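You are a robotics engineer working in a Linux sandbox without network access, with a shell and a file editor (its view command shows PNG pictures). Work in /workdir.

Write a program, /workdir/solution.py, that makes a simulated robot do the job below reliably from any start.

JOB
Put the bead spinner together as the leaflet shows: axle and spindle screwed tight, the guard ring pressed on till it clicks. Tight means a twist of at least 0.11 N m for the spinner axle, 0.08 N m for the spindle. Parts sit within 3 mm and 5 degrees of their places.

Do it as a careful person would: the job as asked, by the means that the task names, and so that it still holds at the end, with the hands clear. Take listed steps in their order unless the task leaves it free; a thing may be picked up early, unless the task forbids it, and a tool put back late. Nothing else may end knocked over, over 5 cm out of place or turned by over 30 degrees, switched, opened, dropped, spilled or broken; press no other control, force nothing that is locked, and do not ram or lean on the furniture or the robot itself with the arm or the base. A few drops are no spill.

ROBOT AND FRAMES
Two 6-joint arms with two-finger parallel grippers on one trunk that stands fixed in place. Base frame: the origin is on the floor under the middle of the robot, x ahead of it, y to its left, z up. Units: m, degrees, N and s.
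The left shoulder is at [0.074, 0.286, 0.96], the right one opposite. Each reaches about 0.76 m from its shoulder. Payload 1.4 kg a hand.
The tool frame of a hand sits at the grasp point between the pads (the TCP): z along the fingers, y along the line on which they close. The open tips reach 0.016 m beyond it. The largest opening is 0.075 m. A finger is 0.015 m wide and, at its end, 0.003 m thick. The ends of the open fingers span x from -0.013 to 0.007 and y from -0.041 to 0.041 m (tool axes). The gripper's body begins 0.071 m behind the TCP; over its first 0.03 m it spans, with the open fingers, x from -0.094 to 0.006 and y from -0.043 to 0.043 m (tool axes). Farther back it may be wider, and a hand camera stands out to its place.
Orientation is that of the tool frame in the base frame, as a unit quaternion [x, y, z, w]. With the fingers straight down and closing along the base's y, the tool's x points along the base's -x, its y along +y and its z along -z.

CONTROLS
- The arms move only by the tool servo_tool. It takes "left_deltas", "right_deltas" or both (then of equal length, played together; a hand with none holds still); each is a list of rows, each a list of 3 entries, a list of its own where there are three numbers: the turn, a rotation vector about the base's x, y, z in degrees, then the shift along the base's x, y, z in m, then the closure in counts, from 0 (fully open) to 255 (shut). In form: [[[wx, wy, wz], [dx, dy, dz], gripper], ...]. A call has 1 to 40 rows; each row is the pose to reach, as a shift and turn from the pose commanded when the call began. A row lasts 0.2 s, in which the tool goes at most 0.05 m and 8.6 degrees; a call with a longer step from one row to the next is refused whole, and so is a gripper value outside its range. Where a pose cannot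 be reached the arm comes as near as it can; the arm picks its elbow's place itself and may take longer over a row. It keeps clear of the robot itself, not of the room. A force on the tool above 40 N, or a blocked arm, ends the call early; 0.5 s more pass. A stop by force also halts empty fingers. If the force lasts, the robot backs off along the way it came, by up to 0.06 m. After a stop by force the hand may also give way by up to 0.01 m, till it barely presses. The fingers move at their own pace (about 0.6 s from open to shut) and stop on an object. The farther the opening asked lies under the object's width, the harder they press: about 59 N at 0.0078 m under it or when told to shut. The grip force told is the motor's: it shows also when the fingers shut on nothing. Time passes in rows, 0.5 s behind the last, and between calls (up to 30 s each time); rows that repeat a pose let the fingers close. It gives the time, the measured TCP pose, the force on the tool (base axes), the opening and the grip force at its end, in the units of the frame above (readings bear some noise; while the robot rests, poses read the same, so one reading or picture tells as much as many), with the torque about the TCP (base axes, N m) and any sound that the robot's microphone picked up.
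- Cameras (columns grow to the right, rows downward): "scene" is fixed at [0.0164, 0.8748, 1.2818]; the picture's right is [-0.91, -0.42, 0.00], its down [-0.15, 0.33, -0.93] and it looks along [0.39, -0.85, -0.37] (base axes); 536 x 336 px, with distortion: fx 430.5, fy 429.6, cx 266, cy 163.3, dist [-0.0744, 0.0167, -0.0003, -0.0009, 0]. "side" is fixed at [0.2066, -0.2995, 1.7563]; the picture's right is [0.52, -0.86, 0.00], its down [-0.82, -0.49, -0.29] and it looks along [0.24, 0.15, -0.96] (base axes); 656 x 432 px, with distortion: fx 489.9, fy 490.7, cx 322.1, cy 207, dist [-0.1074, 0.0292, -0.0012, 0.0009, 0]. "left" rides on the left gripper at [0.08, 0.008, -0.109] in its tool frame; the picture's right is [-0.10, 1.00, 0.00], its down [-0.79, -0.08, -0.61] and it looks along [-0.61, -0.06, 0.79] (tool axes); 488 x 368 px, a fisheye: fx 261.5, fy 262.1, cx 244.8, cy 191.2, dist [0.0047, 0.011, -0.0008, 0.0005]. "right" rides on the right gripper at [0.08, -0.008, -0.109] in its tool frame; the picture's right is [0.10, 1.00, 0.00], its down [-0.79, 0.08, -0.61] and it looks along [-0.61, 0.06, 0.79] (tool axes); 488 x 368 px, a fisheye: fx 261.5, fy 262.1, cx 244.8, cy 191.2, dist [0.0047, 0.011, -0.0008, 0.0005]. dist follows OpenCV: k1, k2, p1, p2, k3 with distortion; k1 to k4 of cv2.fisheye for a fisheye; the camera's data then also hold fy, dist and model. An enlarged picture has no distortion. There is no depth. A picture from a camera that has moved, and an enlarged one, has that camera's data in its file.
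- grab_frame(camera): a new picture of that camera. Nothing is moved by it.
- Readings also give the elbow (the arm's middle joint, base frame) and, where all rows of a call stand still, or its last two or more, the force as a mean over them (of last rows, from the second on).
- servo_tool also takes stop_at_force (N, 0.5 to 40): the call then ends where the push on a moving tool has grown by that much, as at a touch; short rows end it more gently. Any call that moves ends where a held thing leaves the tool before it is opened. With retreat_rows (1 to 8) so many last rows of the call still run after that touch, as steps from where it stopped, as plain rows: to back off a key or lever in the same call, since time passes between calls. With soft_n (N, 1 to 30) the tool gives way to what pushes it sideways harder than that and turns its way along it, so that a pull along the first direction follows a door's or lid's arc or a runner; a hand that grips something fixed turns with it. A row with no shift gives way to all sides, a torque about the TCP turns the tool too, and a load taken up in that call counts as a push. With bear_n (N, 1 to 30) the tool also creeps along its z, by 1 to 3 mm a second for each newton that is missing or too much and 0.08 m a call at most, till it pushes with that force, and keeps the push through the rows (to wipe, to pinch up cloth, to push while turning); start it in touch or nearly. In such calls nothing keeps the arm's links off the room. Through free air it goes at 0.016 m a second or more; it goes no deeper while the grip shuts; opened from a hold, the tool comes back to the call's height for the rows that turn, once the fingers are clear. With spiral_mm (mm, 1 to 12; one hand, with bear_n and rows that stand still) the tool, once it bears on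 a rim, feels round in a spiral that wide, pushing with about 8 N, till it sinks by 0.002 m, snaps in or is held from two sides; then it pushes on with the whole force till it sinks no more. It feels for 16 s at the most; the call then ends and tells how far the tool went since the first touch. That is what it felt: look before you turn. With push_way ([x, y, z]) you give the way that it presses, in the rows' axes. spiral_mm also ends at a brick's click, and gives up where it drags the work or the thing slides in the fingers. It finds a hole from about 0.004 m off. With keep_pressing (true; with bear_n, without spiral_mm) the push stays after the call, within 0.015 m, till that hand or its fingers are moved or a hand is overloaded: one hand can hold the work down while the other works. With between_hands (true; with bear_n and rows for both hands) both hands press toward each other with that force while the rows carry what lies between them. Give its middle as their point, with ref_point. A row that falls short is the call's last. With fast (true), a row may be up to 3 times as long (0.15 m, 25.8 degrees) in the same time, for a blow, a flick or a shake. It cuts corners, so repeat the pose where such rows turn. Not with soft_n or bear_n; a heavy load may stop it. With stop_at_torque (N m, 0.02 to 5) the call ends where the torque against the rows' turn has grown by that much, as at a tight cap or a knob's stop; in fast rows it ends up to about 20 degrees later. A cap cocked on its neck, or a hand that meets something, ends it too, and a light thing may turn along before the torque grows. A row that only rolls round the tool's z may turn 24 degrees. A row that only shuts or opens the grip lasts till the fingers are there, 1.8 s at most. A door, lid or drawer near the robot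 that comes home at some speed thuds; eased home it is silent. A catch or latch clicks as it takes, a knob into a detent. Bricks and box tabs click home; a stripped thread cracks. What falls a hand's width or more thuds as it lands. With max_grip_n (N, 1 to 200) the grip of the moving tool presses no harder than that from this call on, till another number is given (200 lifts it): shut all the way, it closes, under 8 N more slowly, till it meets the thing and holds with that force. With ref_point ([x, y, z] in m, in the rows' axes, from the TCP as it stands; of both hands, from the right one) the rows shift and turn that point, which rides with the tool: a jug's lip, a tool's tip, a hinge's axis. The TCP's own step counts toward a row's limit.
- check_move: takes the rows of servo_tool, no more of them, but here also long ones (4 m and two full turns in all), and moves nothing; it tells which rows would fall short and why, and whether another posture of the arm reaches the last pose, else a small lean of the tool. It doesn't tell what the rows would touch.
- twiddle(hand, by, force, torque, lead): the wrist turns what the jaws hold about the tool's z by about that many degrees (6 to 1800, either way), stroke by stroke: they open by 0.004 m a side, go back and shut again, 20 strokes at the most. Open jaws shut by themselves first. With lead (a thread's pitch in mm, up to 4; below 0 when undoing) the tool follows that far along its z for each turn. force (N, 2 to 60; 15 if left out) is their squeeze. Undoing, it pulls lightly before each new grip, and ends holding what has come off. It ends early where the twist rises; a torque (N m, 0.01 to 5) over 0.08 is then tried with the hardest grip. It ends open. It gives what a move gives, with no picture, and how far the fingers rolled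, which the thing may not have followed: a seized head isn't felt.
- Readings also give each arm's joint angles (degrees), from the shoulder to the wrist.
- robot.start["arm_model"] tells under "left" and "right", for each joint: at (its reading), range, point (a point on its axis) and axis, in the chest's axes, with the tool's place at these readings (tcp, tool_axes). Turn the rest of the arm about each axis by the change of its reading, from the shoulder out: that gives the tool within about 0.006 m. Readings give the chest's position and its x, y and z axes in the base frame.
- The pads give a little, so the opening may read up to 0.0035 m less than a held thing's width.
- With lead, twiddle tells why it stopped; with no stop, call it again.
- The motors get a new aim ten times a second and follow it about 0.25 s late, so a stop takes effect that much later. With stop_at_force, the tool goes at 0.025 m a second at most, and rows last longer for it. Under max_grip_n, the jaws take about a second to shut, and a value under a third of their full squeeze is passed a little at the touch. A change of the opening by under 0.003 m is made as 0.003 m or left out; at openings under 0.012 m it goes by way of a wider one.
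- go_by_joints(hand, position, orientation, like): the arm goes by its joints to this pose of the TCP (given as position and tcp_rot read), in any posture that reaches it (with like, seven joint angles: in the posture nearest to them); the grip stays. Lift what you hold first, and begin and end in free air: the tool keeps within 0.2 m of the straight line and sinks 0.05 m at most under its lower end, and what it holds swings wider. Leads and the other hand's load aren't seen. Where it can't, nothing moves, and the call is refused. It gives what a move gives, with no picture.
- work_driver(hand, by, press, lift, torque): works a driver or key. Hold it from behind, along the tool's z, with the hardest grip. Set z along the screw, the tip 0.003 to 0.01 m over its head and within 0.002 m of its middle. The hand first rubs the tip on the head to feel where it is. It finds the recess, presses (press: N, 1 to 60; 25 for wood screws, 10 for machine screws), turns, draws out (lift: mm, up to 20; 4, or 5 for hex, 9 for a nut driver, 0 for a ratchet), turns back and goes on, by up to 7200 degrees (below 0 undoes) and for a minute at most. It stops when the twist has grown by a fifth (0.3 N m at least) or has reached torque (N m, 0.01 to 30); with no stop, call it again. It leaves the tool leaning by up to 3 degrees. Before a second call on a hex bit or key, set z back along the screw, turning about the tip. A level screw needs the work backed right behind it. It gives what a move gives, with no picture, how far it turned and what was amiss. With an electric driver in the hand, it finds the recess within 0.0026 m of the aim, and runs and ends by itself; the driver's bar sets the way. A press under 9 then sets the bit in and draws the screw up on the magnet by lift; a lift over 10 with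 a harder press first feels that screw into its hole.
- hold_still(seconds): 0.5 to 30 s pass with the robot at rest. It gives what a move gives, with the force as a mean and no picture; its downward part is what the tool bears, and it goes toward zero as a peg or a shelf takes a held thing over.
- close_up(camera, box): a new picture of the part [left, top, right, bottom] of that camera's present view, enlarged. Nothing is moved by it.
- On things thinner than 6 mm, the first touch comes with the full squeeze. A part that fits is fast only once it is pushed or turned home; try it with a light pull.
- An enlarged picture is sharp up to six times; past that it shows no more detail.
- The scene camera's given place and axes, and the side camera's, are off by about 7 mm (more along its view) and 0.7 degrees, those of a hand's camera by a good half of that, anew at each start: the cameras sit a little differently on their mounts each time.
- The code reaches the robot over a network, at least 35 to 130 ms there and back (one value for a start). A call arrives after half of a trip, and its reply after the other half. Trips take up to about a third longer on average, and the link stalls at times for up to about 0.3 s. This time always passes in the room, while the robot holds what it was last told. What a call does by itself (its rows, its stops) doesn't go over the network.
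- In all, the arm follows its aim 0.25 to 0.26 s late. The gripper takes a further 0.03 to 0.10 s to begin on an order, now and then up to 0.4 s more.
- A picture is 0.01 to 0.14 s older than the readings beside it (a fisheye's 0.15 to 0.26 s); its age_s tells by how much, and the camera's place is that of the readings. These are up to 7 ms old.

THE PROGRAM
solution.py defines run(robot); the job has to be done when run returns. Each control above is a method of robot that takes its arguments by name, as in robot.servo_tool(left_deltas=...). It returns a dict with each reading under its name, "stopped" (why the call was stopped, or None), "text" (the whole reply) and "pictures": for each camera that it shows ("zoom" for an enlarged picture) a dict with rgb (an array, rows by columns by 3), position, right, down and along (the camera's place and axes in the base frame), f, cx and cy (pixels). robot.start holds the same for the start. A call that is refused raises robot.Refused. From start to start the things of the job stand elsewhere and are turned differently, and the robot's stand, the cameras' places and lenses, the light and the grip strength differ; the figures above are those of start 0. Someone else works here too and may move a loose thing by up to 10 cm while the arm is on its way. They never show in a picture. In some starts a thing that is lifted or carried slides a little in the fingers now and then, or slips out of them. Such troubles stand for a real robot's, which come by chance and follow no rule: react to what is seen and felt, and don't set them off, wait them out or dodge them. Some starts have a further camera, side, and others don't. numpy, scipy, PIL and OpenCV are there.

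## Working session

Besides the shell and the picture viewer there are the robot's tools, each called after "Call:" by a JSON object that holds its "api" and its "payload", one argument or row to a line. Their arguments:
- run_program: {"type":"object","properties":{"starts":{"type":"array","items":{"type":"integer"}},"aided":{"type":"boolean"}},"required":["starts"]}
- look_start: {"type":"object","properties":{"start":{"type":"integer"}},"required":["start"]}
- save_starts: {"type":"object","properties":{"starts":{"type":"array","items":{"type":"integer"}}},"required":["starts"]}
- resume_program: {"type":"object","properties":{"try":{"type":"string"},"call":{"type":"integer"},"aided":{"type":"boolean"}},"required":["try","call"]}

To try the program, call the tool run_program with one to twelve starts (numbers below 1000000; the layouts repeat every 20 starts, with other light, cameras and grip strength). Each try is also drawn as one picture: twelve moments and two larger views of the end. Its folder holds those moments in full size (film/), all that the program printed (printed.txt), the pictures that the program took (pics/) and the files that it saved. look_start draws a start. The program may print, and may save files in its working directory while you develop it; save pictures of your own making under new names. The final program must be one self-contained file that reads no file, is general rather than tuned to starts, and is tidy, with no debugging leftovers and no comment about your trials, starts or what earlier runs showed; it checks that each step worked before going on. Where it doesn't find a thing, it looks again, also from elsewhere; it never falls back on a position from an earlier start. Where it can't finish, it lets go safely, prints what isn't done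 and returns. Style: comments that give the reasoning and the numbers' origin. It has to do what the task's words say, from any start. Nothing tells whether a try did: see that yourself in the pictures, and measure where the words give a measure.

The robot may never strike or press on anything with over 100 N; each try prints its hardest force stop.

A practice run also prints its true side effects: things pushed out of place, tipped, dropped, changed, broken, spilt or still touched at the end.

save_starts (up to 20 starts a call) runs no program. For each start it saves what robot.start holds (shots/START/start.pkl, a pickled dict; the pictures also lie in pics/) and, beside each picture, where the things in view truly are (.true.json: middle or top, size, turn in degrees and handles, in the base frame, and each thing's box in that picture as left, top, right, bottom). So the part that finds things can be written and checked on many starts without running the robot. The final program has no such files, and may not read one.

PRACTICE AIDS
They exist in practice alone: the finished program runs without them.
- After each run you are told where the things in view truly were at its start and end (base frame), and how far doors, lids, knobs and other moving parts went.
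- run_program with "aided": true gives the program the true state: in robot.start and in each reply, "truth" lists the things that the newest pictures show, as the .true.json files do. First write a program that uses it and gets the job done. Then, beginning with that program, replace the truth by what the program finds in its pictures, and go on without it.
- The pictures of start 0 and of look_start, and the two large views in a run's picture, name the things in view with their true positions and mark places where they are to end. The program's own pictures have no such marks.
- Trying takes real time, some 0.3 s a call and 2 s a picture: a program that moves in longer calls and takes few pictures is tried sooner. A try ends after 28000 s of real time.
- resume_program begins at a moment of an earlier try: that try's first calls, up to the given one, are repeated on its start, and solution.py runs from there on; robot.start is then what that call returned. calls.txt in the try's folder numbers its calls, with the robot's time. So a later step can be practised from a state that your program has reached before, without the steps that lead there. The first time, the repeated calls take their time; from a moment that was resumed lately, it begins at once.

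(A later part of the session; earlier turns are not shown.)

```bash
cd /workdir; cat src/f_bench.py; cat dev/t52.py dev/t49.py dev/off.py
```

```text
# ---------------------------------------------------------------- the kit, and ways to hold it

def grip(point, lean, pad):
    """A part's pose in the tool frame when that point of the pads lies on this point of the part
    (both in mm) and the fingers lean so far from the part's axis."""
    return inv(pose(np.array(point) * MM, leaning(0, lean)) @ pose(-np.array(pad) * MM))


def across(height, width):
    """A hold on a lying part, as its width and grips: across it at this height, leaning either way."""
    return width, [pose(r=rot(Z, roll)) @ grip((0, 0, height), lean, (0, 0, 12))
                   for lean in range(50, 140, 10) for roll in (0, 180)]


def endwise(height, width, over):
    """A hold on a lying part that needs no room beside it: the tips pinch the two faces that lie about
    this height, so far over its axis."""
    return width, [inv(pose(np.array([-over, 0, height]) * MM, np.c_[way * Y, way * Z, X]) @ pose(-TIP * Z))
                   for way in (1, -1)]


class Part:
    """A part of the kit, with its seat in the foot's frame, the tilts at which it may rest (the
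    usual one first), its width in the grips in which it can be put in, and its slot in the rack; all in mm."""

    def __init__(self, name, shape, seat, tilts, width, grips, holds=(), slot=None):
        self.name, self.shape, self.seat = name, shape, np.array(seat) * MM
        self.rests = [resting(shape, tilt) for tilt in tilts]
        self.width, self.grips = width * MM, grips
        self.opening = min(self.width + 18 * MM, 0.052)
        self.slot = slot and np.array(slot) * MM
        self.bulk, self.standoff = shape.surface(4 * MM)[0], 0.055
        # How to take it when it lies and has to be laid anew, with the fingers clear of the rest of it.
        self.holds = [(wide * MM, [held for held in some if not any(
            in_gripper(carry(held, shape.surface(1.5 * MM)[0]) + slip * X, (wide + 5) * MM, 1 * MM).any()
            for slip in (-4 * MM, 4 * MM))]) for wide, some in holds]
        self.place = None              # its pose while it is loose and in no hand, if that is known
        self.astray = False            # whether it has fallen, or was not where it should be
        self.mounted, self.proud = False, 0.0
        self.threaded, self.fast = False, False        # fast: it can no longer be lifted off
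        self.base = None               # the part to measure its place from, if not the foot

    def rests_like(self, place):
        """The rests that are tilted about as this pose is; one that has gone astray may be in any."""
        return [rest for rest in self.rests
                if self.astray or abs(angle(rest[:3, 2], Z) - angle(place[:3, 2], Z)) < 20]


def kit():
    """The parts in the leaflet's order."""
    def bearing(name, seat, slot):
        # On the bare table only the very ends of the fingers can take it.
        return Part(name, BEARING, (-23, 0, seat), [0], 22,
                    [grip((0, 0, 3.5), lean, (1, 0, 11)) for lean in (0, 10, 20, 30, 40)]
                    + [grip((0, 0, 5), lean, (2 + lean / 30, 0, 14)) for lean in (0, 15, 30)], slot=(slot, 0, 25))

    # A lying axle only just balances on its collar; once moved, it tips onto its shaft.
    axle = Part("axle", AXLE, (-23, 0, 12), [105, 90, 42, 0], 7,
                [grip((0, 0, 40), lean, (0, 0, 9)) for lean in (30, 37, 44)],
                [across(14.4, 26), across(36, 7.7), endwise(14.2, 12, 7.1)])
    # The sleeve is taken high up, for its pedestal in the rack is as wide as it is.
    sleeve = Part("sleeve", SLEEVE, (-23, 0, 41), [0, 90], 14,
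                  [grip((0, 0, 12.5), lean, (1, 0, 11)) for lean in (0, 10, 20, 30, 40)]
                  + [grip((0, 0, 8), 68, (0, 0, 12))], [across(8, 14), endwise(8, 16, -2)], (-48, 0, 25))
    bowl = Part("bowl", BOWL, (-23, 0, 34), [0], 34,
                [grip((0, 0, 40), lean, (0, 0, 8)) for lean in (5, 15, 25, 35, 45)])
    ring = Part("guard ring", RING, (-23, 0, 62), [0], 3.6,
                [grip((0, side * 37.7, 15.5), lean, (3.5, 0, 17.5))
                 for side in (1, -1) for lean in (5, 15, 25, 35, 45)])
    # The spindle lies on the table, so it is taken across and ends up in level fingers.
    spindle = Part("spindle", SPINDLE, (-23, 0, 82), [97, 0], 12.8,
                   [grip((0, 0, 50), lean, (0, 0, 11.5)) for lean in (70, 73, 76)],
                   [across(48, 13), across(12, 24), across(60, 12.3)])
    spindle.base, axle.threaded, spindle.threaded = ring, True, True
    needle = Part("needle", NEEDLE, (63, 0, 5), [90, 0], 11.4,
                  [grip((0, 0, 38), lean, (0, 0, 11)) for lean in (15, 30, 45, 55)]
                  + [grip((0, 0, 38), 57, (-2, 0, 13.5))], [across(25, 12)], (81, 0, 4))
    # The fingers must pass the hook, whichever way it points, so all the room that it sweeps counts.
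    needle.bulk = np.vstack([needle.bulk, STEM] + [HOOK[::4] @ rot(Z, turn) - drop * Z for turn in range(0, 360, 20)
                                                   for drop in np.arange(0, 0.05, 8 * MM)])
    needle.opening, needle.standoff = 0.056, 0.085
    return (axle, bearing("first bearing", 34, -90), sleeve, bearing("second bearing", 57, -6), bowl,
            ring, spindle, needle)


# ---------------------------------------------------------------- choosing poses

@functools.cache
def gripper(opening):
    """Points on the fingers, the gripper's body, the wrist and the camera, in the tool frame."""
    plate = np.array([(x, y, z) for z in np.linspace(FINGER_Z[0], TIP, 17)
                      for sweep_x in [np.interp(z, FINGER_Z, FINGER_SWEEP)]
                      for x in np.linspace(sweep_x, FINGER_EDGE, int((FINGER_EDGE - sweep_x) / 0.006) + 2)
                      for y in (0, np.interp(z, FINGER_Z, FINGER_BACK))]) + opening / 2 * Y
    solids = [((-0.094, -0.045, -0.14), (0.006, 0.045, -0.066)),
              ((-0.08, -0.035, -0.2), (-0.01, 0.035, -0.14)),
              ((0.006, -0.022, -0.124), (0.094, 0.022, -0.094))]
    return np.vstack([plate, plate * [1, -1, 1]] + [box(*np.array(s), 0.012) for s in solids])


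def all_round(place, turns=range(-180, 180, 10)):
    """A part's pose, turned about the part's own axis."""
    return [place @ pose(r=rot(Z, turn)) for turn in turns]


def sides_of(place):
    """The same, as far as the fingers can come at it: across a lying part they may tip by 30 degrees."""
    return all_round(place) if place[2, 2] > 0.5 else all_round(place, range(-30, 40, 10))


class Space:
    """What is in the way, as a cloud of points, and how hard the hand is to push down there."""

    # The front of the robot's own platform, with the margin that the robot keeps from it.
    PLATFORM = box(np.array([0.16, -0.44, 0.72]), np.array([0.175, 0.44, 0.84]), 8 * MM)
    FAR = 0.03

    def __init__(self, clouds, push, shunned):
        self.tree, self.push, self.shunned = cKDTree(np.vstack([self.PLATFORM, *clouds])), push, shunned

    def distance(self, points):
        return min(self.FAR, self.tree.query(points, distance_upper_bound=self.FAR)[0].min())

    def clearance(self, tool, opening):
        """How far the hand stays from things and from the table, which the tips may come near."""
        points = gripper(round(opening, 3))
        placed = carry(tool, points)
        over_table = (placed[:, 2] - TABLE + 3 * MM * (points[:, 2] > 0.008)).min()
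        return over_table if over_table < 2 * MM else min(over_table, self.distance(placed))

    def cost(self, side, tool, opening, rise=0.0, least=4 * MM):
        """What speaks against a pose and the way up from it: joints near their limits, things near
        the hand, a soft arm, and earlier failures. Points are about 4 mm apart, so anything nearer
        may be touching."""
        room = joint_room(side, tool)
        if room > 2 and rise:
            room = min(room, joint_room(side, raised(tool, rise)) + 3)
        gap = self.clearance(tool, opening) if room > 2 else 0
        if gap < least:
            return np.inf
        # An aim more than about 0.125 m ahead of the tool counts as a blocked arm.
        q = joints_for(side, tool)
        ahead = np.linalg.norm((chain(side, q + lead(side, q, -self.push * Z, PAD))[0] - tool)[:3, 3])
        failures = sum(side == arm and np.linalg.norm(difference(tool, there) / np.repeat([0.1, 25], 3)) < 1
                       for arm, there in self.shunned)
        return (np.exp((2 - room) / 10) + 1.5 * np.exp((4 * MM - gap) / (5 * MM)) + (ahead / 0.075) ** 3
                + 0.4 * failures)

    def ways(self, side, places, held, opening, *how):
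        """(cost, tool pose) for a part in one grip at each of these places."""
        return [(self.cost(side, place @ inv(held), opening, *how), place @ inv(held)) for place in places]

    def longest_stroke(self, sides, place, grips, opening, most, rise=0.055, apart_from=None):
        """The best clockwise stroke about a standing part: (cost, side, first tool pose, degrees).
        Another hand's pose may be given; the arms then need 65 degrees between their headings."""
        strokes = []
        for side, held in itertools.product(sides, grips):
            costs, tools = zip(*self.ways(side, all_round(pose(place[:3, 3])), held, opening, rise))
            if apart_from is not None:
                costs = [cost if ARM_SIGN[side] * (bearing_of(tool[:3, 2]) - bearing_of(apart_from[:3, 2])) > 65
                         else np.inf for cost, tool in zip(costs, tools)]
            for first, steps in itertools.product(range(len(costs)), range(3, most // 10 + 1)):
                if steps <= first:
                    strokes.append((max(costs[first - steps:first + 1]) + 1.2 * most / (10 * steps),
                                    side, tools[first], 10 * steps))
        return cheapest(strokes, "no arm has room to turn it" if apart_from is None else None)


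def cheapest(options, lack=None):
    """The option whose first entry, its cost, is least; Trouble or None if none is possible."""
    best = min(options, key=lambda option: option[0], default=[np.inf])
    if np.isfinite(best[0]):
        return best
    if lack:
        raise Trouble(lack)


def hook_risk(held, turn, opening):
    """What speaks against a grip on the needle whose hook is turned so: the fingers would meet the
    wire, or they would if they were some mm off."""
    hook = carry(held @ pose(r=rot(Z, turn)), HOOK)
    return sum(cost for slip, cost in ((0, np.inf), (3 * MM, 1.2), (6 * MM, 0.6)) if any(
        in_gripper(hook + way * slip * held[:3, 0], opening, 1.5 * MM).any() for way in (1, -1)))


def lookouts(side, point, turn, distance):
    """Tool poses from which a point shows in the half of the picture that the fingers leave free,
    the steepest first."""
    axes = [leaning(bearing_of(point - ARM_BASE[side]) + turn, lean) for lean in range(0, 60, 5)]
    tools = [pose(point - r @ ([0.08, 0, -0.109] + distance * rot(Y, -19) @ Z), r) for r in axes]
    return [tool for tool in tools if joint_room(side, tool) > 5 and tool[0, 3] > 0.2]


PARKED = {"left": pose([0.22, 0.42, 0.98], leaning(30, 0)),
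          "right": pose([0.22, -0.42, 0.98], leaning(-30, 0))}
OTHER = {"left": "right", "right": "left"}
exec(open('/workdir/dev/off.py').read())
data=restore('v/hooks.pkl')
for d in data: d['v']=[(viewof(e),e['pose']) for _,e in d['fits']]
def scores(view,place,turns,k=0.2,R=11.2,H=91.4,end=135,half=1.1,soft=0.2,tipw=0):
    HOOK=np.array([(R,0,H)-R*rot(Y,a)@X for a in range(5,end+1,5)])*MM
    image, pixel = np.log(view.rgb + 12), view.pixel_size(carry(place, HOOK[0])) / MM
    shifts = np.stack(np.meshgrid(*[np.arange(-2, 2.1, 0.2)] * 2), -1).reshape(-1, 2) / pixel
    doubt = k * ((shifts * pixel) ** 2).sum(1)
    def worth(points, weight):
        uv = view.pixels(points)
        along = np.gradient(uv, axis=0)
        across = unit(along)[:, None, ::-1] * [1, -1] * half / pixel
        mid, *sides = (sample(image, uv[:, None] + shifts + k * across) for k in (0, -1, 1))
        a, b = (mid - side for side in sides)
        ridge = np.sqrt(np.maximum((a * b).sum(2), 0))
        length = np.linalg.norm(along, axis=1) * pixel * weight * view.shows(points)
        return length @ (ridge / np.hypot(ridge, soft) - 0.3)
    stem = carry(place, STEM)
    stem_worth, near_stem = worth(stem[-20:], 1) - doubt, cKDTree(view.pixels(stem))
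    out = []
    for turn in turns:
        hook = carry(place @ pose(r=rot(Z, turn)), HOOK)
        apart = ramp(near_stem.query(view.pixels(hook))[0] * pixel, 0.6, 1.4)
        out.append((worth(hook, apart) + stem_worth).max() - stem_worth.max())
    return np.array(out)
OFF=np.arange(-15,15.1,1.5)
def test(**k):
    errs=[];one=[];tot=0
    for d in data:
        S=[scores(v,p,d['true']-bearing_of(p[:3,0])+OFF,**k) for v,p in d['v']]
        est=lambda s:np.average(OFF,weights=np.exp((s-s.max())/0.4))
        errs.append(est(sum(S)));one+=[est(s) for s in S];tot+=sum(S).max()
    errs=np.array(errs);one=np.array(one)
    print(k,'mean %.2f sd %.2f worst %.1f %.1f | single sd %.2f | score %.2f'%(errs.mean(),errs.std(),errs.min(),errs.max(),one.std(),tot/len(data)),flush=True)
for a in sys.argv[1:]: eval('test(%s)'%a)
exec(open('/workdir/dev/off.py').read())
import re
# collect the hook views of mounted needles, with truth
data=[]
for f in sorted(glob.glob('runs/05[1-8]_start*/log.txt')+glob.glob('runs/06*_start*/log.txt')):
    L=open(f).read().split('\n');group=[];prev=None
    for l in L:
        m=re.search(r' o(\d+) ([lr]) NEEDLE',l)
        if m: prev=(int(m.group(1)),m.group(2))
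        if 'hookview' in l: group.append(prev)
        m=re.search(r'HOOK (\S+) world (\S+) T:needle \[(\S+), (\S+)\] y(\S+) t(\d+) z(\S+) T:r foot .* y(\S+) t0',l)
        if m:
            if int(m.group(6))<5 and abs(float(m.group(7))-0.745)<0.0006:
                data.append(dict(run=os.path.dirname(f),views=group,true=float(m.group(5))+90,foot=float(m.group(8)),rel=float(m.group(1)),world=float(m.group(2))))
            group=[]
        elif 'HOOK' in l or 'TROUBLE' in l: group=[]
print(len(data))
rows=[]
for d in data:
    d['fits']=[]
    for k,side in d['views']:
        e=restore('%s/fit%03d.pkl'%(d['run'],k));d['fits'].append((side,e))
save(data,'v/hooks.pkl')
err=np.array([wrap(d['world']-d['true']) for d in data]);rel=np.array([wrap(d['rel']-(d['true']-d['foot'])) for d in data])
print('world err',err.mean(),err.std(),'rel err',rel.mean(),rel.std(),np.sort(rel).round(1))
# offline helpers
import glob,sys,os,pickle
sys.path.insert(0,'/workdir');os.chdir('/workdir')
for f in sorted(glob.glob('/workdir/src/[a-z]_*.py'))+['/workdir/dev/lab.py']: exec(compile(open(f).read(),f,'exec'))
from mont import mont
def viewof(e): return View(e['lens'],e['tint'],e['tool'],e['mount'],e['opening'])
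def refit(path):
    e=restore(path);return Fit(viewof(e),e['shape'],e['guess'],e['spread'],e['covers'])
```

```bash
cd /workdir; cat src/g_handling.py
```

```text
# ---------------------------------------------------------------- taking and bringing things

class Bench:
    """The two hands, what they know of the things before them, and how they handle them."""

    def __init__(self, robot):
        self.calibration = Calibration()
        self.hands = {side: Hand(robot, side, self.calibration) for side in ARM_BASE}
        self.parts = kit()
        self.axle, *self.stack, self.bowl, self.ring, self.spindle, self.needle = self.parts
        self.rack, self.surveys = None, 0
        self.shunned = []              # (side, tool pose) at which the present step has gone wrong
        self.clutter, self.front, self.left = np.zeros((0, 3)), 0.0, 0.0

    # -- what is where

    @property
    def foot(self):
        return self.calibration.foot

    def seat(self, part):
        return self.foot @ pose(part.seat)

    def place(self, part):
        return raised(self.seat(part), part.proud) if part.mounted else part.place

    def holder(self, part):
        return next((hand for hand in self.hands.values() if hand.part is part), None)

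    def boards(self):
        return [(FOOT, self.foot)] * bool(self.surveys) + [(RACK, self.rack)] * (self.rack is not None)

    def fixtures(self):
        return self.boards() + [(PEG, self.rack @ pose(x * X)) for x in PEGS if self.rack is not None]

    def placed(self, but):
        return [part for part in self.parts if part is not but and self.place(part) is not None]

    def things(self, but=None):
        """(shape, pose) of all that is known to stand or lie about."""
        return self.fixtures() + [(part.shape, self.place(part)) for part in self.placed(but)]

    def space(self, but=None, more=(), push=0):
        return Space([self.clutter, *more]
                     + [carry(place, shape.surface(4 * MM)[0]) for shape, place in self.fixtures()]
                     + [carry(self.place(part), part.bulk) for part in self.placed(but)], push, self.shunned)

    def covers(self, hand, shapes, near, but=None):
        """What may hide these shapes at a point from a hand's camera."""
        things = self.things(but) + ([(hand.part.shape, hand.tool @ hand.held)] if hand.part else [])
        return [(shape, place) for shape, place in things if shape not in shapes
                and np.linalg.norm(carry(place, shape.middle) - near) < shape.size / 2 + 0.09]

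    # -- getting about

    def travel(self, hand, target):
        """Take the lowest way on which the hand, and the part in it, stay clear of everything."""
        side, start, other = hand.side, hand.meant, self.hands[OTHER[hand.side]]
        space = self.space(more=[carry(other.tool, gripper(round(other.opening, 3)))])

        def gap(tool):
            bulk = carry(tool @ hand.held, hand.part.bulk) if hand.part else tool[None, :3, 3]
            return min(space.clearance(tool, hand.opening), space.distance(bulk), bulk[:, 2].min() - TABLE)

        ends = [joints_for(side, start), joints_for(side, target)]
        if ends[1] is None:
            raise Trouble(f"the {side} arm cannot reach there")
        enough, ways = min(0.02, 0.8 * gap(start), 0.8 * gap(target)), []
        for lift in (None, 0, 0.03, 0.06, 0.1, 0.15, 0.21):
            over = [overhead(side, t, max(start[2, 3], target[2, 3]) + lift)
                    for t in (start, target) if lift is not None]
            path = sweep(side, [ends[0], *over, ends[1]])
            ways.append((-min(gap(t) for a, b in zip([start] + path, path)
                              for t in straight(a, b, 0.02, 5)), path))
            if -ways[-1][0] >= enough:
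                break
        hand.follow(cheapest(ways)[1])

    def park(self, hand):
        if np.linalg.norm((hand.meant - PARKED[hand.side])[:3, 3]) > 0.04:
            self.travel(hand, PARKED[hand.side])

    def use(self, side):
        """That hand, with the other one out of its way."""
        self.park(self.hands[OTHER[side]])
        return self.hands[side]

    # -- looking

    def sight(self, hand):
        """Fit the foot in the whole view, which tells where the hand really is."""
        view, calibration = hand.picture(), self.calibration
        if not hand.part:
            hand.find_mount(view.lens)
            view.mount = hand.mount

        def fit_foot():
            return Fit(view, FOOT, self.foot, calibration.foot_spread(hand),
                       self.covers(hand, [FOOT], self.foot[:3, 3]))

        def other_places():
            if self.surveys:
                yield self.foot
            found = search([view], FOOT, [resting(FOOT)], rise=8 * MM)
            if found and found.merit > 0.5:
                # What is built on it hides the marks that tell the foot's ends apart.
                flipped = self.axle.mounted and found.pose[:3, 0] @ self.foot[:3, 0] < 0
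                yield found.pose @ pose(r=rot(Z, 180 * flipped))

        # A foot that has slid along one of its sides still fits by half, so any doubt is followed up.
        fit = fit_foot() if self.surveys else None
        for place in other_places() if fit is None or fit.support < 0.8 else ():
            before = calibration.state.copy(), calibration.cov.copy()
            calibration.foot_is_near(place)
            anew = fit_foot()
            if anew.count > 40 and anew.support > max(0.6, fit.support + 0.1 if fit else 0):
                fit, self.surveys = anew, max(1, self.surveys)
            else:
                calibration.state, calibration.cov = before
        seen = fit is not None and fit.support > 0.55 and fit.count > 25
        if seen:
            calibration.observe(hand, fit)
        return view, seen

    def look(self, hand, shape, place, doubt, but=None, detail=None):
        """Fit a shape in an enlarged picture of where it should be, or of one point of it."""
        middle = carry(place, shape.middle) if detail is None else detail
        size = 0.65 * shape.size if detail is None else 0.05
        view = hand.picture(middle, size + 2 * np.sqrt(doubt.diagonal()[:3].max()))
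        own = [member for member, _ in shape.members] if isinstance(shape, Stack) else [shape]
        return Fit(view, shape, place, doubt, self.covers(hand, own, middle, but))

    def hand_over(self, point, unlike=()):
        """Bring a hand's camera over a point, as steeply as there is room for and from another side
        than these earlier tool poses, and give that hand."""
        space = self.space()
        _, side, tool = cheapest(
            [(space.cost(side, tool, WIDEST) + angle(tool[:3, 2], -Z) / 30, side, tool)
             for side in self.hands for turn in range(-75, 76, 25) for tool in lookouts(side, point, turn, 0.22)
             if all(angle(tool[:3, 1], earlier[:3, 1]) > 45 for earlier in unlike)], "no camera gets near enough")
        self.travel(self.use(side), tool)
        return self.hands[side]

    def inspect(self, part, hand=None):
        """See from close by just how a loose part rests. One that lies may have tipped, which hardly
        shows from square to its axis, so a close call gets a look from another side. One that has
        gone astray may also lean on something."""
        shape, rests, tools, scores, askew = part.shape, part.rests_like(part.place), [], 0, None
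        while rests:
            middle = carry(part.place, shape.middle)
            hand = hand if hand and not tools else self.hand_over(middle, tools)
            tools.append(hand.meant)
            doubt = 10 * MM if part.astray and len(tools) == 1 else 7 * MM
            view = hand.picture(middle, shape.size + 0.01 * part.astray)
            fits = [Fit(view, shape, place, rest_spread(shape, place, doubt, 2 * MM))
                    for rest in rests for place in [at_rest(shape, rest, part.place, self.boards())]]
            places = [at_rest(shape, rest, fit.pose, self.boards()) for rest, fit in zip(rests, fits)]
            supports = [fit.support for fit in fits]
            if part.astray:
                # With more freedom an outline always fits a little better, so that counts for less.
                askew = free_fit(view, shape, part.place, askew)
                places, supports = places + [squared(shape, askew.pose, 0)], supports + [askew.support - 0.12]
            scores = scores + np.array(supports)
            best = scores.argmax()
            if scores[best] < 0.33 * len(tools):
                break
            part.place = places[best]
            sure = np.sum(scores[:len(rests)] > scores[best] - 0.15) == 1 if best < len(rests) else len(tools) > 1
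            if sure or len(tools) == 3:
                return
        self.lose(part)

    def survey(self):
        """Look over the table with both hands, from other places each time, and find everything."""
        for x, y, heading in ((0.34, 0.06, -25), (0.33, -0.04, -45), (0.34, 0.18, -10), (0.42, 0.04, -30)):
            if not self.surveys:
                self.travel(self.use("left"), pose([x, y, 1.02], leaning(heading, 20)))
                self.sight(self.hands["left"])
        if not self.surveys:
            raise Trouble("the foot is not to be seen")
        views, change = [], (0, -20, 15)[(self.surveys - 1) % 3]
        self.surveys += 1
        for side, hand in self.hands.items():
            outward = -ARM_SIGN[side]
            for back, aside, turn in ((0.02, 0, -25), (0.06, 0.07, 35), (0.06, 0.18, 0)):
                point = self.foot[:3, 3] + [-back, outward * aside, 0]
                for tool in lookouts(side, point, outward * (turn + change), 0.33)[:1]:
                    self.travel(self.use(side), tool)
                    views.append((self.sight(hand)[0], self.foot))
        # Each view stands right against the foot as that was reckoned at the time.
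        for view, foot_then in views:
            if np.linalg.norm(difference(foot_then, self.foot)[:3]) < 0.02:
                view.tool = self.foot @ inv(foot_then) @ view.tool
        self.find_all([view for view, _ in views])

    def find_all(self, views):
        """Find the rack and the loose parts, the big ones first: what is found is not taken twice."""
        loose = [part for part in self.parts if not part.mounted and not self.holder(part)]
        self.rack = None
        for part in loose:
            part.place = None
        fit = search(views, RACK, [resting(RACK)], self.things())
        if fit and fit.merit > 0.5:
            self.rack = squared(RACK, fit.pose)
            if self.rack[0, 0] < 0:                    # the needle's end is the far one
                self.rack = self.rack @ pose(r=rot(Z, 180))
        for part in sorted(loose, key=lambda part: (part.slot is not None, part.astray, part.seat[2])):
            self.find(views, part)
        self.clutter, self.front, self.left = clutter(views, self.things())

    def find(self, views, part):
        """Look for a part in its slot, and then all over the table. One that has gone astray may also
        have fallen into its seat or the foot's wide hole, or onto other things."""
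        pockets = [(carry(self.rack, part.slot), False)] if self.rack is not None and part.slot is not None else []
        if part.astray and part is self.axle:
            pockets.append((carry(self.foot, AXLE_IN_HOLE), False))
        if part.astray and not part.threaded:
            pockets.append((carry(self.foot, part.seat), True))
        for point, seated in pockets:
            merit, place = stands_at(views, part.shape, pose(point), self.things() if seated else self.boards())
            # Much of a bearing's outline is polished steel, which fits poorly.
            if merit > (0.32 if part.shape is BEARING else 0.55):
                part.place, part.mounted, part.astray = None if seated else place, seated, False
                return
        others = [(shape, place) for shape, place in self.things()
                  if (telling_colours(part.shape) & set(shape.colours) if part.astray else isinstance(shape, Lathe))]
        fit = search(views, part.shape, part.rests_like(part.rests[0]), others, self.boards(), part.astray)
        # Bowl and ring are plain to see, and other wood is half like the bowl: they must fit better.
        if fit and fit.merit > (0.58 if part in (self.bowl, self.ring) else 0.42):
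            part.place = squared(part.shape, fit.pose)
            if not part.astray:
                rest = min(part.rests, key=lambda rest: abs(rest[2, 2] - fit.pose[2, 2]))
                part.place = at_rest(part.shape, rest, fit.pose, ())

    # -- taking

    def approach(self, side, part, tool, opening, alone=True):
        """Come down to a pose at a part, looking at it on the way. Gives the hand and the part's pose."""
        hand, place = self.use(side) if alone else self.hands[side], self.place(part)
        relative = inv(place) @ tool
        rocking = spread(0, [3, 3, 0], lever=0.035 * Z) if part.base else 0
        hand.open(opening)
        self.travel(hand, raised(tool, part.standoff))
        doubts = 7 * MM, 3 * MM
        # The wide foot tells its distance much better than the axle that stands on it.
        if part is self.axle and part.mounted and self.sight(hand)[1]:
            place, doubts = self.place(part), (2 * MM, 2 * MM)
        for height, doubt in zip((part.standoff, 0.02), doubts):
            hand.settle(raised(place @ relative, height), 2 * MM)
            fit = self.look(hand, part.shape, place, rest_spread(part.shape, place, doubt, doubt / 2.5) + rocking, part)
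            if fit.support < 0.25 or fit.surprise > 5:
                self.lose(part)
            middle = carry(fit.pose, part.shape.middle)
            place = (shifted(place, middle - carry(place, part.shape.middle)) if place[2, 2] > 0.9
                     else squared(part.shape, fit.pose))
            hand.queue(straight(hand.meant, raised(place @ relative, height)))       # aside first, then down
        hand.settle(place @ relative, 1.2 * MM, 6 * MM)
        return hand, place

    @staticmethod
    def lose(part):
        part.place, part.mounted, part.astray = None, part.mounted and part.fast, True
        raise Trouble(f"the {part.name} is not where it should be")

    def shut_on(self, hand, part, width, squeeze):
        """Grip a part. Any other opening than its width means a miss, or a part that is caught askew."""
        opening = hand.opening
        hand.shut(squeeze)
        if not hand.holds(width):
            hand.open(opening)
            self.lose(part)

    def take(self, part, side, tool, held, width, opening):
        hand, _ = self.approach(side, part, tool, opening)
        self.shut_on(hand, part, width, 30)
        miss = (hand.meant - hand.tool)[:3, 3]
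        if miss[2] > 3.5 * MM:
            hand.open(opening)
            raise Trouble(f"the fingers may have taken what the {part.name} rests on as well")
        part.place, part.mounted, part.astray = None, False, False
        hand.part, hand.held_support = part, None
        hand.held = shifted(held, miss @ hand.tool[:3, :3] * [1, 0, 1])      # the pads centre it
        hand.go(raised(hand.tool, 0.035), 6 * MM)
        return hand

    def check_grip(self, hand):
        """See how the part sits in the fingers now. It may have slid, or swung between the pads."""
        def fit_near(place, slide, sway):
            return self.look(hand, hand.part.shape, place, spread(
                [slide, 0.7 * MM, slide], [1.5, sway, 1.5], hand.tool[:3, :3], place[:3, 3] - carry(hand.tool, PAD)))

        if not hand.is_holding:
            raise Trouble(f"the {hand.part.name} has slipped out of the fingers")
        fit = fit_near(hand.tool @ hand.held, 1 * MM, 1.2)
        if fit.support < 0.75 * (hand.held_support or 0.85) or fit.surprise > 4:
            # A wide search also finds false fits, so it has to do clearly better.
            anew = fit_near(fit_near(hand.tool @ hand.held, 6 * MM, 20).pose, 2 * MM, 3)
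            fit = anew if anew.support > fit.support + 0.05 else fit
        if fit.support < 0.35:
            raise Trouble(f"the {hand.part.name} is not as it should be in the fingers")
        hand.held, hand.held_support = inv(fit.view.tool) @ fit.pose, fit.support

    def let_go(self, hand, opening, height):
        hand.open(opening)
        hand.part = None
        hand.go(raised(hand.tool, height), 0.012)

    def ways_to_fetch(self, part, grips=None, goals=None):
        """A function that gives the cheapest (cost, side, tool pose, grip), if any, in which to take
        the part from a place and bring it to one of the goals, which are poses on the foot."""
        space = self.space(part)
        goals = [self.foot @ goal for goal in goals or all_round(pose(part.seat + 5 * MM * Z))]
        ends = [(cheapest(space.ways(side, goals, held, part.opening, 0.08)), side, held)
                for side in self.hands for held in grips or part.grips]

        def way(place):
            return cheapest([(cost + end[0], side, tool, held) for end, side, held in ends if end
                             for cost, tool in space.ways(side, sides_of(place), held, part.opening, part.standoff)])

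        return way

    def lay_ready(self, part, way):
        """See to it that there is a way to fetch a loose part, by laying it anew if need be."""
        if part.place[2, 2] < 0.9 and not part.astray:
            self.inspect(part)
        for tries_left in (3, 2, 1, 0):
            if way(part.place):
                return
            if not tries_left:
                raise Trouble(f"no arm can take the {part.name} as it has to be put in")
            self.lay_anew(part, lambda place: (way(place) or [np.inf])[0])

    def fetch(self, part, *how):
        way = self.ways_to_fetch(part, *how)
        self.lay_ready(part, way)
        return self.take(part, *way(part.place)[1:], part.width, part.opening)

    # -- laying down

    def free_places(self, part, near, rests):
        """Ways for a part to rest on the table, well clear of all else and of the edges."""
        spots = plan_grid(0.02).reshape(-1, 3)
        room = self.space(part).tree.query(spots + 0.01 * Z)[0] - part.shape.size / 2
        free = ((room > 8 * MM) & (spots[:, 0] > max(0.25, self.front + 0.04))
                & (spots[:, 0] < min(0.48, self.foot[0, 3] + 0.04)) & (spots[:, 1] < self.left - 0.05))
        merit = 6 * np.minimum(room, 0.03) - np.linalg.norm((spots - near)[:, :2], axis=1)
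        chosen = []
        for spot in spots[free][np.argsort(-merit[free])]:
            if len(chosen) < 5 and all(np.linalg.norm(spot - other) > 0.05 for other in chosen):
                chosen.append(spot)
        return [pose(spot * [1, 1, 0], rot(Z, heading)) @ rest
                for spot in chosen for rest in rests for heading in range(0, 360, 15)]

    def lay_anew(self, part, later):
        """Take a part and lay it where the cost of what comes later is least. Where it rests close
        to something, its other holds are tried, then all with the fingers less open and less room."""
        # A sleeve that is pinched by its ends cannot be stood up, only laid down again.
        places = self.free_places(part, part.place[:3, 3], part.rests[:2 if part.shape is SLEEVE else 1])
        afters = [later(place) + 2 * np.linalg.norm((place - part.place)[:3, 3]) for place in places]
        # With the part at the fingers' straight edge, they need no room on that side of it.
        at_edge = [(part.width, [shifted(held, 3 * MM * X) for held in part.grips])]
        space, holds = self.space(part), part.holds if part.place[2, 2] < 0.5 else at_edge
        for (spare, least), (width, grips) in itertools.product(((14, 4), (6, 4), (6, 2)), holds):
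            opening = width + spare * MM
            takes = [(*way, side, held) for side in self.hands for held in grips for way in [cheapest(
                space.ways(side, sides_of(part.place), held, opening, part.standoff, least * MM))] if way]
            best = cheapest([(cost + space.cost(side, place @ inv(held), opening, 0.04) + 2 * after,
                              side, tool, held, place)
                             for place, after in zip(places, afters) if np.isfinite(after)
                             for cost, tool, side, held in takes])
            if best:
                return self.lay_down(self.take(part, *best[1:4], width, opening), best[4])
        raise Trouble(f"no arm has room at the {part.name}")

    def lay_down(self, hand, place):
        part = hand.part
        self.travel(hand, raised(place @ inv(hand.held), 0.035))
        tool = place @ inv(hand.held)
        hand.settle(raised(tool, 8 * MM), 2 * MM)
        hand.lower(raised(tool, -2 * MM), 1, PAD)
        self.let_go(hand, min(hand.opening + 20 * MM, WIDEST), part.standoff)
        part.place = place
        self.inspect(part, hand)

    def put_aside(self, hand):
        """Lay or stand what the hand holds on a free place, or else set it down just as it is held.
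        The fingertips may reach below it."""
        part, space, now = hand.part, self.space(), hand.tool @ hand.held
        lowest = np.vstack([carry(now, part.bulk), carry(hand.tool, gripper(WIDEST))])[:, 2].min()
        as_held = shifted(now, (TABLE - lowest) * Z - carry(now, part.shape.middle) * [1, 1, 0])
        ways = [(penalty + space.cost(hand.side, place @ inv(hand.held), hand.opening + 20 * MM, 0.035), place)
                for rest, penalty in ((part.rests[0], 0), (resting(part.shape), 0), (as_held, 10))
                for place in self.free_places(part, hand.tool[:3, 3], [raised(rest, 4 * MM)])]
        part.astray = True
        self.lay_down(hand, cheapest(ways, "there is no place to lay it down")[1])

    # -- putting in

    def best_turn(self, hand, goals, rise):
        """How the held part is turned at the best of these poses on the foot."""
        self.check_grip(hand)
        ways = self.space().ways(hand.side, [self.foot @ goal for goal in goals], hand.held, hand.part.opening, rise)
        return (cheapest(ways, f"the hand has no room to put the {hand.part.name} in")[1] @ hand.held)[:3, :3]

    def put_in(self, hand, turn, mark, mouth, depths, heights):
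        """Bring the held part over a point on the foot, turned so, and lower it till it has gone in.

        The mark is what the camera steers by, as (shape, pose on the foot). The part's lower end
        goes in at the mouth, and must then sink to each of the depths in turn. The looks are taken
        from these heights above the mouth."""
        part, (shape, on_foot) = hand.part, mark
        entry = inv(on_foot) @ pose(mouth)

        def over(height, aside=0):
            return pose(carry(place, entry[:3, 3]) + height * Z + aside, turn) @ inv(hand.held)

        def look_from(height):
            """Bring the poses of part and mark up to date, and give how well the mark fits."""
            nonlocal place, seen, doubt
            self.check_grip(hand)
            hand.settle(over(height))
            for wider in (False,) if seen else (False, True):
                fit = self.look(hand, shape, place, doubt + wider * spread(4 * MM, 0),
                                detail=carry(place, entry[:3, 3]) if shape is FOOT else None)
                if fit.support > (0.55 if shape is FOOT else 0.38) + 0.2 * (wider or fit.surprise > 4):
                    place, seen, doubt = fit.pose, fit.support, spread(1 * MM, 0.5)
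                    break
            return fit.support

        place = self.foot @ on_foot
        self.travel(hand, over(heights[0]))
        # In level fingers the camera loses sight of the foot, and the arm sags in another way.
        doubt = spread(1.3 * MM, 0.5) if self.sight(hand)[1] else spread(4 * MM, 1.2)
        if np.linalg.norm((self.foot @ on_foot - place)[:3, 3]) > 0.02:
            raise Trouble("the foot has been moved")
        place, seen = self.foot @ on_foot, 0.0
        for height in heights:
            look_from(height)
        if not seen:
            raise Trouble(f"the place for the {part.name} is not to be seen")
        ahead = unit((hand.tool[:3, 2] - hand.tool[:3, 0]) * [1, 1, 0])
        # A picture tells the distance worst, so misses are tried nearer and farther first.
        for along, across in ((0, 0), (1.4, 0), (-1.4, 0), (2.8, 0), (-2.8, 0), (0.7, 1.2), (-0.7, -1.2),
                              (0.7, -1.2), (-0.7, 1.2)):
            aside, seen_before = (along * ahead + across * np.cross(Z, ahead)) * MM, seen
            hand.settle(over(2.5 * MM, aside), 0.6 * MM, 0.01)
            for depth in depths:
                hand.lower(over(-depth, aside), 1.5, hand.held[:3, 3])
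                if (hand.tool @ hand.held - place @ entry)[2, 3] > -0.6 * depth:
                    break
            else:
                return
            hand.queue([hand.meant])
            hand.go(over(5 * MM, aside), 3 * MM)
            # A thread that had caught after all has taken the mark up with it, out of its place.
            if look_from(heights[-1]) < 0.65 * seen_before and part.threaded:
                return hand.lower(over(-depths[-1], aside), 1.5, hand.held[:3, 3])
        raise Trouble(f"the {part.name} does not go in")

    def confirm(self, hand, part, proud):
        """See that a part which was let go sits so far above its seat."""
        part.mounted, part.proud = True, proud
        limit = 4.5 * MM if self.sight(hand)[1] else 9 * MM
        place = self.place(part)
        if part.base:
            # The bowl rocks on its bearings, and with it all that it carries.
            base = self.place(part.base)
            fit = self.look(hand, part.base.shape, base, spread(limit, [2, 2, 0.01]), part.base)
            if fit.support > 0.5 and fit.count > 120:
                place, limit = fit.pose @ inv(base) @ place, 4.5 * MM
        fit = self.look(hand, part.shape, place, spread(limit / 2, [0.8, 0.8, 0.01]), part)
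        if fit.support < 0.25:
            self.lose(part)
        # A screw that stays standing has caught: turning sets it right, and lifting takes the work along.
        part.fast |= part.threaded
        # One that is caught on its way stands too high; to the sides, the picture is less sure.
        off = carry(fit.pose, part.bulk[:, 2:] * Z) - carry(place, part.bulk[:, 2:] * Z)
        if not part.fast and np.linalg.norm(off * [0.5, 0.5, 1], axis=1).max() > limit:
            part.mounted, part.place, part.astray = False, squared(part.shape, fit.pose), True
            raise Trouble(f"the {part.name} does not sit as it should")
```

```bash
cd /workdir; cat src/h_job.py
```

```text
# ---------------------------------------------------------------- the job

class Job(Bench):
    """The leaflet's steps. Each can be called again after a trouble, and goes on from where it is."""

    def __init__(self, robot):
        super().__init__(robot)
        self.robot = robot

    def locate(self, part):
        for _ in range(2):
            if self.place(part) is None:
                part.astray = True
                self.survey()
        if self.place(part) is None:
            raise Trouble(f"the {part.name} is not to be seen")
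        if part.astray and not part.mounted:
            self.inspect(part)
        return self.place(part)

    def mount(self, part, mark, mouth, sink, heights, release, proud, turn=None):
        """Put a part in at a mouth so far above its seat, first by the sink and then in steps till it
        is at the height for its release; let go, and see that it rests so proud of the seat (all in mm)."""
        hand = self.holder(part)
        if not hand:
            self.locate(part)
            if part.mounted:
                return
            hand = self.fetch(part)
        if turn is None:
            turn = self.best_turn(hand, all_round(pose(part.seat + max(release, 5) * MM * Z)),
                                  (mouth + heights[0] - release) * MM)
        depths = np.linspace(sink, mouth - release, int((mouth - release - sink) / 8 + 1.9))
        self.put_in(hand, turn, mark, part.seat + mouth * MM * Z, depths * MM, np.array(heights) * MM)
        self.leave(hand, part, part.opening, proud * MM)

    def leave(self, hand, part, opening, proud=0.0):
        """Let go of a part and check it. From higher up, a tall one's base is out of the picture."""
        first = 0.012 if part.base else part.standoff
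        self.let_go(hand, opening, first)
        self.confirm(hand, part, proud)
        if first < part.standoff:
            hand.go(raised(hand.meant, part.standoff - first))

    def on_axle(self):
        """What stands on the foot's insert so far, as a mark to steer by."""
        members = [part for part in (self.axle, *self.stack) if part.mounted]
        return Stack([(part.shape, part.seat[2] - self.axle.seat[2]) for part in members]), pose(self.axle.seat)

    def run_down(self, part, height, degrees, squeeze, push):
        """Turn a part down its thread stroke by stroke, holding it at this height (mm)."""
        grips = [grip((0, 0, height), lean, (0, 0, 9)) for lean in (10, 20, 30, 40, 50)]
        _, side, tool, stroke = self.space(part, push=push).longest_stroke(
            self.hands, self.place(part), grips, 0.028, 130)
        hand, place = self.approach(side, part, tool, 0.028)
        start = hand.meant
        for _ in range(int(np.ceil(degrees / stroke))):
            way = arc(start, place[:3, 3], -stroke)
            hand.queue_grip(0)
            hand.queue(way, -push * Z, PAD)
            hand.queue(way[-1:])
            hand.queue_grip(part.width + 0.012)
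            hand.queue(arc(way[-1], place[:3, 3], stroke))
        hand.play(max_grip_n=squeeze)
        self.leave(hand, part, 0.028)

    def tighten(self, hand, part, centre, stroke, step, push, twist, extra, gives=lambda: False):
        """Turn in small steps till the wrist feels this twist, then some steps more. What the
        joints' friction adds to the reading is first found with open fingers."""
        start, opening = hand.meant, hand.opening
        for _ in range(int(600 / stroke)):
            hand.follow(arc(start, centre, -4))
            idle, left = hand.twist(4), None
            hand.shut(60)
            if not hand.is_holding:
                raise Trouble(f"the fingers missed the {part.name}")
            for count in range(int((stroke - 4) / step)):
                hand.press(arc(hand.meant, centre, -step), push, PAD)
                if left is None and (hand.twist(1) - idle > twist - 0.03 and hand.twist(4) - idle > twist
                                     or count % 3 == 2 and gives()):
                    left = extra + 1
                left = left and left - 1
                if left == 0:
                    return
            hand.open(opening)
            hand.follow(arc(hand.meant, centre, wrap(bearing_of(start[:3, 1]) - bearing_of(hand.meant[:3, 1]))))
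            hand.go(start)
        part.proud = 2 * MM
        raise Trouble(f"the {part.name} does not get tight")

    def stand_axle_up(self):
        """A lying axle can only be taken across, and level fingers bring the camera down to the
        table. So it is let go aslant in the needle's wide hole, where it rights itself on its collar."""
        axle = self.axle
        grips = [grip((0, 0, 34), lean, (0, 0, 12)) for lean in range(62, 95, 6)]
        goals = [pose(NEEDLE_HOLE - 3 * MM * Z, rot(Z, heading) @ rot(Y, tilt))
                 for heading in range(0, 360, 15) for tilt in (5, 15, 25)]
        hand = self.holder(axle) or self.fetch(axle, grips, goals)
        self.put_in(hand, self.best_turn(hand, goals, 0.04), (FOOT, pose()), NEEDLE_HOLE, [3 * MM], [0.03, 0.01])
        self.let_go(hand, axle.opening, axle.standoff)
        axle.place = pose(carry(self.foot, AXLE_IN_HOLE))

    def screw_in_axle(self):
        axle = self.axle
        hand = self.holder(axle)
        if angle(hand.held[:3, 2], -Z) > 55 if hand else self.locate(axle)[2, 2] < 0.5:
            self.stand_axle_up()
        self.mount(axle, (FOOT, pose()), 8.5, 3.8, (30, 8), 4.7, 4.7)
        if axle.proud:
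            # The thread is 4.1 turns long. A light grip slips on the shaft when the collar has landed.
            self.run_down(axle, 37, 1620, 18, 6)
        # The collar gives the leverage, and 11 N on it hold the foot on the table up to 0.3 N m.
        grips = [grip((lean / 15 - 5.5, 0, 12.5), lean, CORNER / MM) for lean in (10, 20, 30, 40)]
        _, side, tool, stroke = self.space(axle, push=11).longest_stroke(
            self.hands, raised(self.seat(axle), 5 * MM), grips, 0.045, 70)
        hand, place = self.approach(side, axle, raised(tool, -5 * MM), 0.045)
        heading = self.foot[:3, 0]

        def foot_turns():
            self.calibration.foot_may_have_moved(1 * MM, 3)
            return self.sight(hand)[1] and angle(self.foot[:3, 0], heading) > 4

        self.tighten(hand, axle, place[:3, 3], stroke, 5, 11, 0.2, 1, foot_turns)
        self.calibration.foot_may_have_moved(2 * MM, 2)
        self.leave(hand, axle, 0.045)

    def slide_on(self, part):
        # It is let go a little above its seat, where the fingertips still clear the collar.
        mouth = (self.axle.seat[2] + AXLE.height - part.seat[2]) / MM
        self.mount(part, self.on_axle(), mouth, 5.5, (30, 8), 4, 0)

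    def lay_spindle_ready(self):
        """Bowl and ring may leave no room to turn the spindle round, so that is done before."""
        self.locate(self.spindle)
        self.bowl.mounted = self.ring.mounted = True
        way = self.ways_to_fetch(self.spindle)
        self.bowl.mounted = self.ring.mounted = False
        if not way(self.spindle.place):
            self.lay_ready(self.spindle, way)

    def set_bowl(self):
        # The bowl hides the axle from close by. Its bore meets the upper bearing 30 mm above its seat.
        self.mount(self.bowl, self.on_axle(), 33, 10, (62,), 0, 0)

    def press_ring_on(self):
        ring = self.ring
        self.mount(ring, (BOWL, pose(self.bowl.seat)), 6.6, 5.6, (45, 12), 1, 1)
        # The ends of both fingers press on the collar's rim, on the near side, where the arm is stiffer.
        end, opening = np.array([1, 0, 15.3]), 0.066
        grips = [grip((-21, 0, RING.height / MM + 6), lean, end) for lean in range(5, 35, 5)]
        space = self.space(ring, push=20)
        _, side, tool = cheapest([(cost, side, tool) for side in self.hands for held in grips for cost, tool
                                  in space.ways(side, all_round(self.place(ring)), held, opening, ring.standoff)],
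                                 "no arm has room over the guard ring")
        hand, _ = self.approach(side, ring, tool, opening)
        touch = raised(hand.meant, -6 * MM)
        hand.lower(touch, 2, end * MM)
        # The bowl rocks toward the hand under it, so a push along the bowl's axis leans away.
        for force in range(4, 35, 2):
            free = self.attempt(hand.press, [touch], force, end * MM, 0.15)
            ring.fast = "snap" in hand.reply["text"]
            if ring.fast or not free:
                break
        hand.queue([touch if free else hand.tool])
        hand.go(raised(touch, ring.standoff))
        if not ring.fast:
            raise Trouble("the guard ring did not click")
        self.confirm(hand, ring, 0.0)

    def screw_on_spindle(self):
        spindle, ring = self.spindle, self.ring
        self.mount(spindle, (RING, pose(ring.seat)), 11, 4.5, (40, 10), 6.5, 6)
        if spindle.proud:
            # The thread is 6 turns long. Pressed down, the bowl's bearings drag more than it does.
            self.run_down(spindle, 51, 2500, 40, 9)
        # To tighten it, one hand brakes the bowl with 9 N on the ring's flange while the other turns.
        # Both lean far back, since the fingers' roots are wide.
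        brakes = [grip((-45, 0, 11.5 + 5), lean, CORNER / MM) for lean in (55, 65)]
        grips = [grip((0, 0, 52), lean, (0, 0, 8)) for lean in (62, 72, 82)]
        space, plans = self.space(ring, push=9), []
        for side, held in itertools.product(self.hands, brakes):
            for cost, tool in space.ways(side, all_round(self.place(ring)), held, 0.01, ring.standoff):
                if cost < 6 and 45 < ARM_SIGN[side] * bearing_of(tool[:3, 2]) < 110:
                    # Either hand may be 0.01 m off before it has looked at its part.
                    beside = self.space(spindle, [carry(tool, gripper(0.01)) + 0.02 * way
                                                  for way in (X, -X, Y, -Y, Z, -Z)])
                    turn = beside.longest_stroke([OTHER[side]], self.place(spindle), grips, 0.034, 60,
                                                 spindle.standoff, apart_from=tool)
                    plans += [(cost + turn[0], side, tool, *turn[2:])] if turn else []
        _, side, brake, tool, stroke = cheapest(plans, "the hands have no room to tighten the spindle")
        holder, _ = self.approach(side, ring, brake, 0.01)
        holder.lower(raised(holder.meant, -7 * MM), 9, CORNER, 0.3)
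        hand, place = self.approach(OTHER[side], spindle, tool, 0.034, alone=False)
        # Past 0.16 N m the bowl slips in the ring, so some steps more do the thread no harm.
        self.tighten(hand, spindle, place[:3, 3], stroke, 4, 2, 0.11, 3)
        self.let_go(hand, 0.034, spindle.standoff)
        self.park(hand)
        holder.queue([holder.tool])
        holder.go(raised(holder.tool, ring.standoff))
        self.confirm(holder, spindle, 0.0)

    def see_hook(self):
        """How far the needle's hook is turned from the x axis of its place. The stem may hide it, and
        a printed line behind it may pass for wire, but neither happens from two sides at once."""
        needle, scores, tools = self.needle, 0, []
        while len(tools) < 3:
            hand = self.hand_over(carry(self.place(needle), STEM[-1]), tools)
            tools.append(hand.meant)
            if needle.mounted:
                self.sight(hand)
            place = self.place(needle)
            doubt = rest_spread(NEEDLE, place, 6 * MM, 2 * MM) + spread(0, [1.5, 1.5, 0])
            fit = self.look(hand, NEEDLE, place, doubt, needle, carry(place, STEM[15]))
            if fit.support < 0.35:
                self.lose(needle)
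            if not needle.mounted and place[2, 2] > 0.9:
                needle.place = shifted(place, (fit.pose - place)[:3, 3] * [1, 1, 0])
            scores = scores + hook_scores(fit.view, fit.pose)
            best = HOOK_TURNS[scores.argmax()]
            off = wrap(HOOK_TURNS - best)
            if len(tools) > 1 and scores.max() > max(2, scores[abs(off) > 25].max() + 4):
                return best + np.average(off, weights=np.exp((scores - scores.max()) / 0.4) * (abs(off) < 12))
        raise Trouble("the needle's hook is not to be seen")

    def next_needle_move(self, hook):
        """The first of the moves that end with the needle in the foot and its hook along the foot's y.

        The hook must stay between the fingers or ahead of them, so one grip can't always turn it
        far enough. Gives side, grip, the grip's turn about the needle, whether it goes to the foot,
        and the turn at which it ends. Turns are counted in tens of degrees."""
        needle, space = self.needle, self.space(self.needle)
        places = {True: self.seat(needle)} | ({} if needle.mounted else {False: needle.place})
        moves = []
        for side, held in itertools.product(self.hands, needle.grips):
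            risks = [hook_risk(held, hook + 10 * k, needle.width) for k in range(36)]
            poses = [(cost, in_foot, k) for in_foot, place in places.items() for k, (cost, _) in enumerate(
                space.ways(side, all_round(place, range(0, 360, 10)), held, needle.opening, needle.standoff))
                if cost < 3]
            moves += [(a[0] + b[0] + 1, risks, *a[1:], side, held, *b[1:]) for a in poses for b in poses
                      if b[1] > a[1] or b[1] == a[1] and places[a[1]][2, 2] > 0.9]

        @functools.cache
        def best(in_foot, turned_by, most):
            options = []
            for cost, risks, here, first, side, held, there, last in moves:
                cost += risks[(turned_by - first) % 36]
                if here == in_foot and np.isfinite(cost):
                    after = (turned_by + last - first) % 36
                    wanting = wrap(90 - hook - 10 * after)
                    if there and abs(wanting) <= 5:
                        options.append((cost, side, held, first, there, last + wanting / 10))
                    elif most > 1 and (rest := best(there, after, most - 1)):
                        options.append((cost + rest[0], side, held, first, there, last))
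            return cheapest(options)

        move = best(needle.mounted, 0, 3)
        if not move:
            raise Trouble("no arm can turn the needle as it has to stand")
        return move[1:]

    def stand_needle(self):
        needle, turn = self.needle, None
        for _ in range(8):
            if self.holder(needle):
                self.mount(needle, (FOOT, pose()), 15.5, 7, (30, 8), 0, 0, turn)
            if self.locate(needle)[2, 2] < 0.9:
                self.lay_ready(needle, self.ways_to_fetch(needle, needle.grips[-2:]))
            hook = self.see_hook()
            if needle.mounted and abs(wrap(hook - 90)) < 2.5:
                needle.fast = True
                return
            side, held, first, to_foot, last = self.next_needle_move(hook)
            tool = self.place(needle) @ pose(r=rot(Z, 10 * first)) @ inv(held)
            if to_foot and not needle.mounted:
                self.take(needle, side, tool, held, needle.width, needle.opening)
                turn = self.foot[:3, :3] @ rot(Z, 10 * last)
            else:
                hand, place = self.approach(side, needle, tool, needle.opening)
                self.shut_on(hand, needle, needle.width, 20)
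                hand.follow(arc(hand.meant, place[:3, 3], wrap(10 * (last - first))))
                self.let_go(hand, needle.opening, needle.standoff)
        raise Trouble("the needle's hook does not stay as the leaflet shows it")

    def recover(self, keep):
        """Get the hands out into free air. A part that is still held is kept, or laid on the table."""
        self.calibration.foot_may_have_moved(4 * MM, 3)
        for hand in self.hands.values():
            hand.rows = []
            if hand.part and not hand.is_holding or not hand.part and hand.closure == 255:
                hand.open(min(hand.opening + 0.015, WIDEST))
                hand.part = None
            if hand.tool[2, 3] < 0.93:
                self.shunned.append((hand.side, hand.tool))
                hand.queue([hand.tool])
                hand.follow(sweep(hand.side, [hand.joints, overhead(hand.side, hand.tool, hand.tool[2, 3] + 0.05)]))
            if hand.part and not keep:
                self.put_aside(hand)

    def steps(self):
        first, sleeve, second = self.stack
        return [("find the parts", self.survey), ("screw the axle in", self.screw_in_axle),
                ("slide the first bearing on", lambda: self.slide_on(first)),
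                ("slide the sleeve on", lambda: self.slide_on(sleeve)),
                ("slide the second bearing on", lambda: self.slide_on(second)),
                ("lay the spindle ready", self.lay_spindle_ready),
                ("set the bowl on", self.set_bowl), ("press the guard ring on", self.press_ring_on),
                ("screw the spindle on", self.screw_on_spindle), ("stand the needle in the foot", self.stand_needle)]

    def attempt(self, action, *arguments):
        """Whether an action ran without trouble."""
        try:
            action(*arguments)
            return True
        except (Trouble, self.robot.Refused) as trouble:
            print("Trouble:", trouble)
            return False

    def do(self, step):
        self.shunned = []
        for count in range(8):
            if self.attempt(step):
                return True
            self.attempt(self.recover, count % 2 == 0)
            if count % 4 == 3:
                self.attempt(self.survey)
        return False


def run(robot):
    job = Job(robot)
    left = job.steps()
    while left and job.do(left[0][1]):
        left.pop(0)
    for hand in job.hands.values():
        job.attempt(job.park, hand)
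    print("Not done: " + "; ".join(name for name, _ in left) if left else "The bead spinner is put together.")
```

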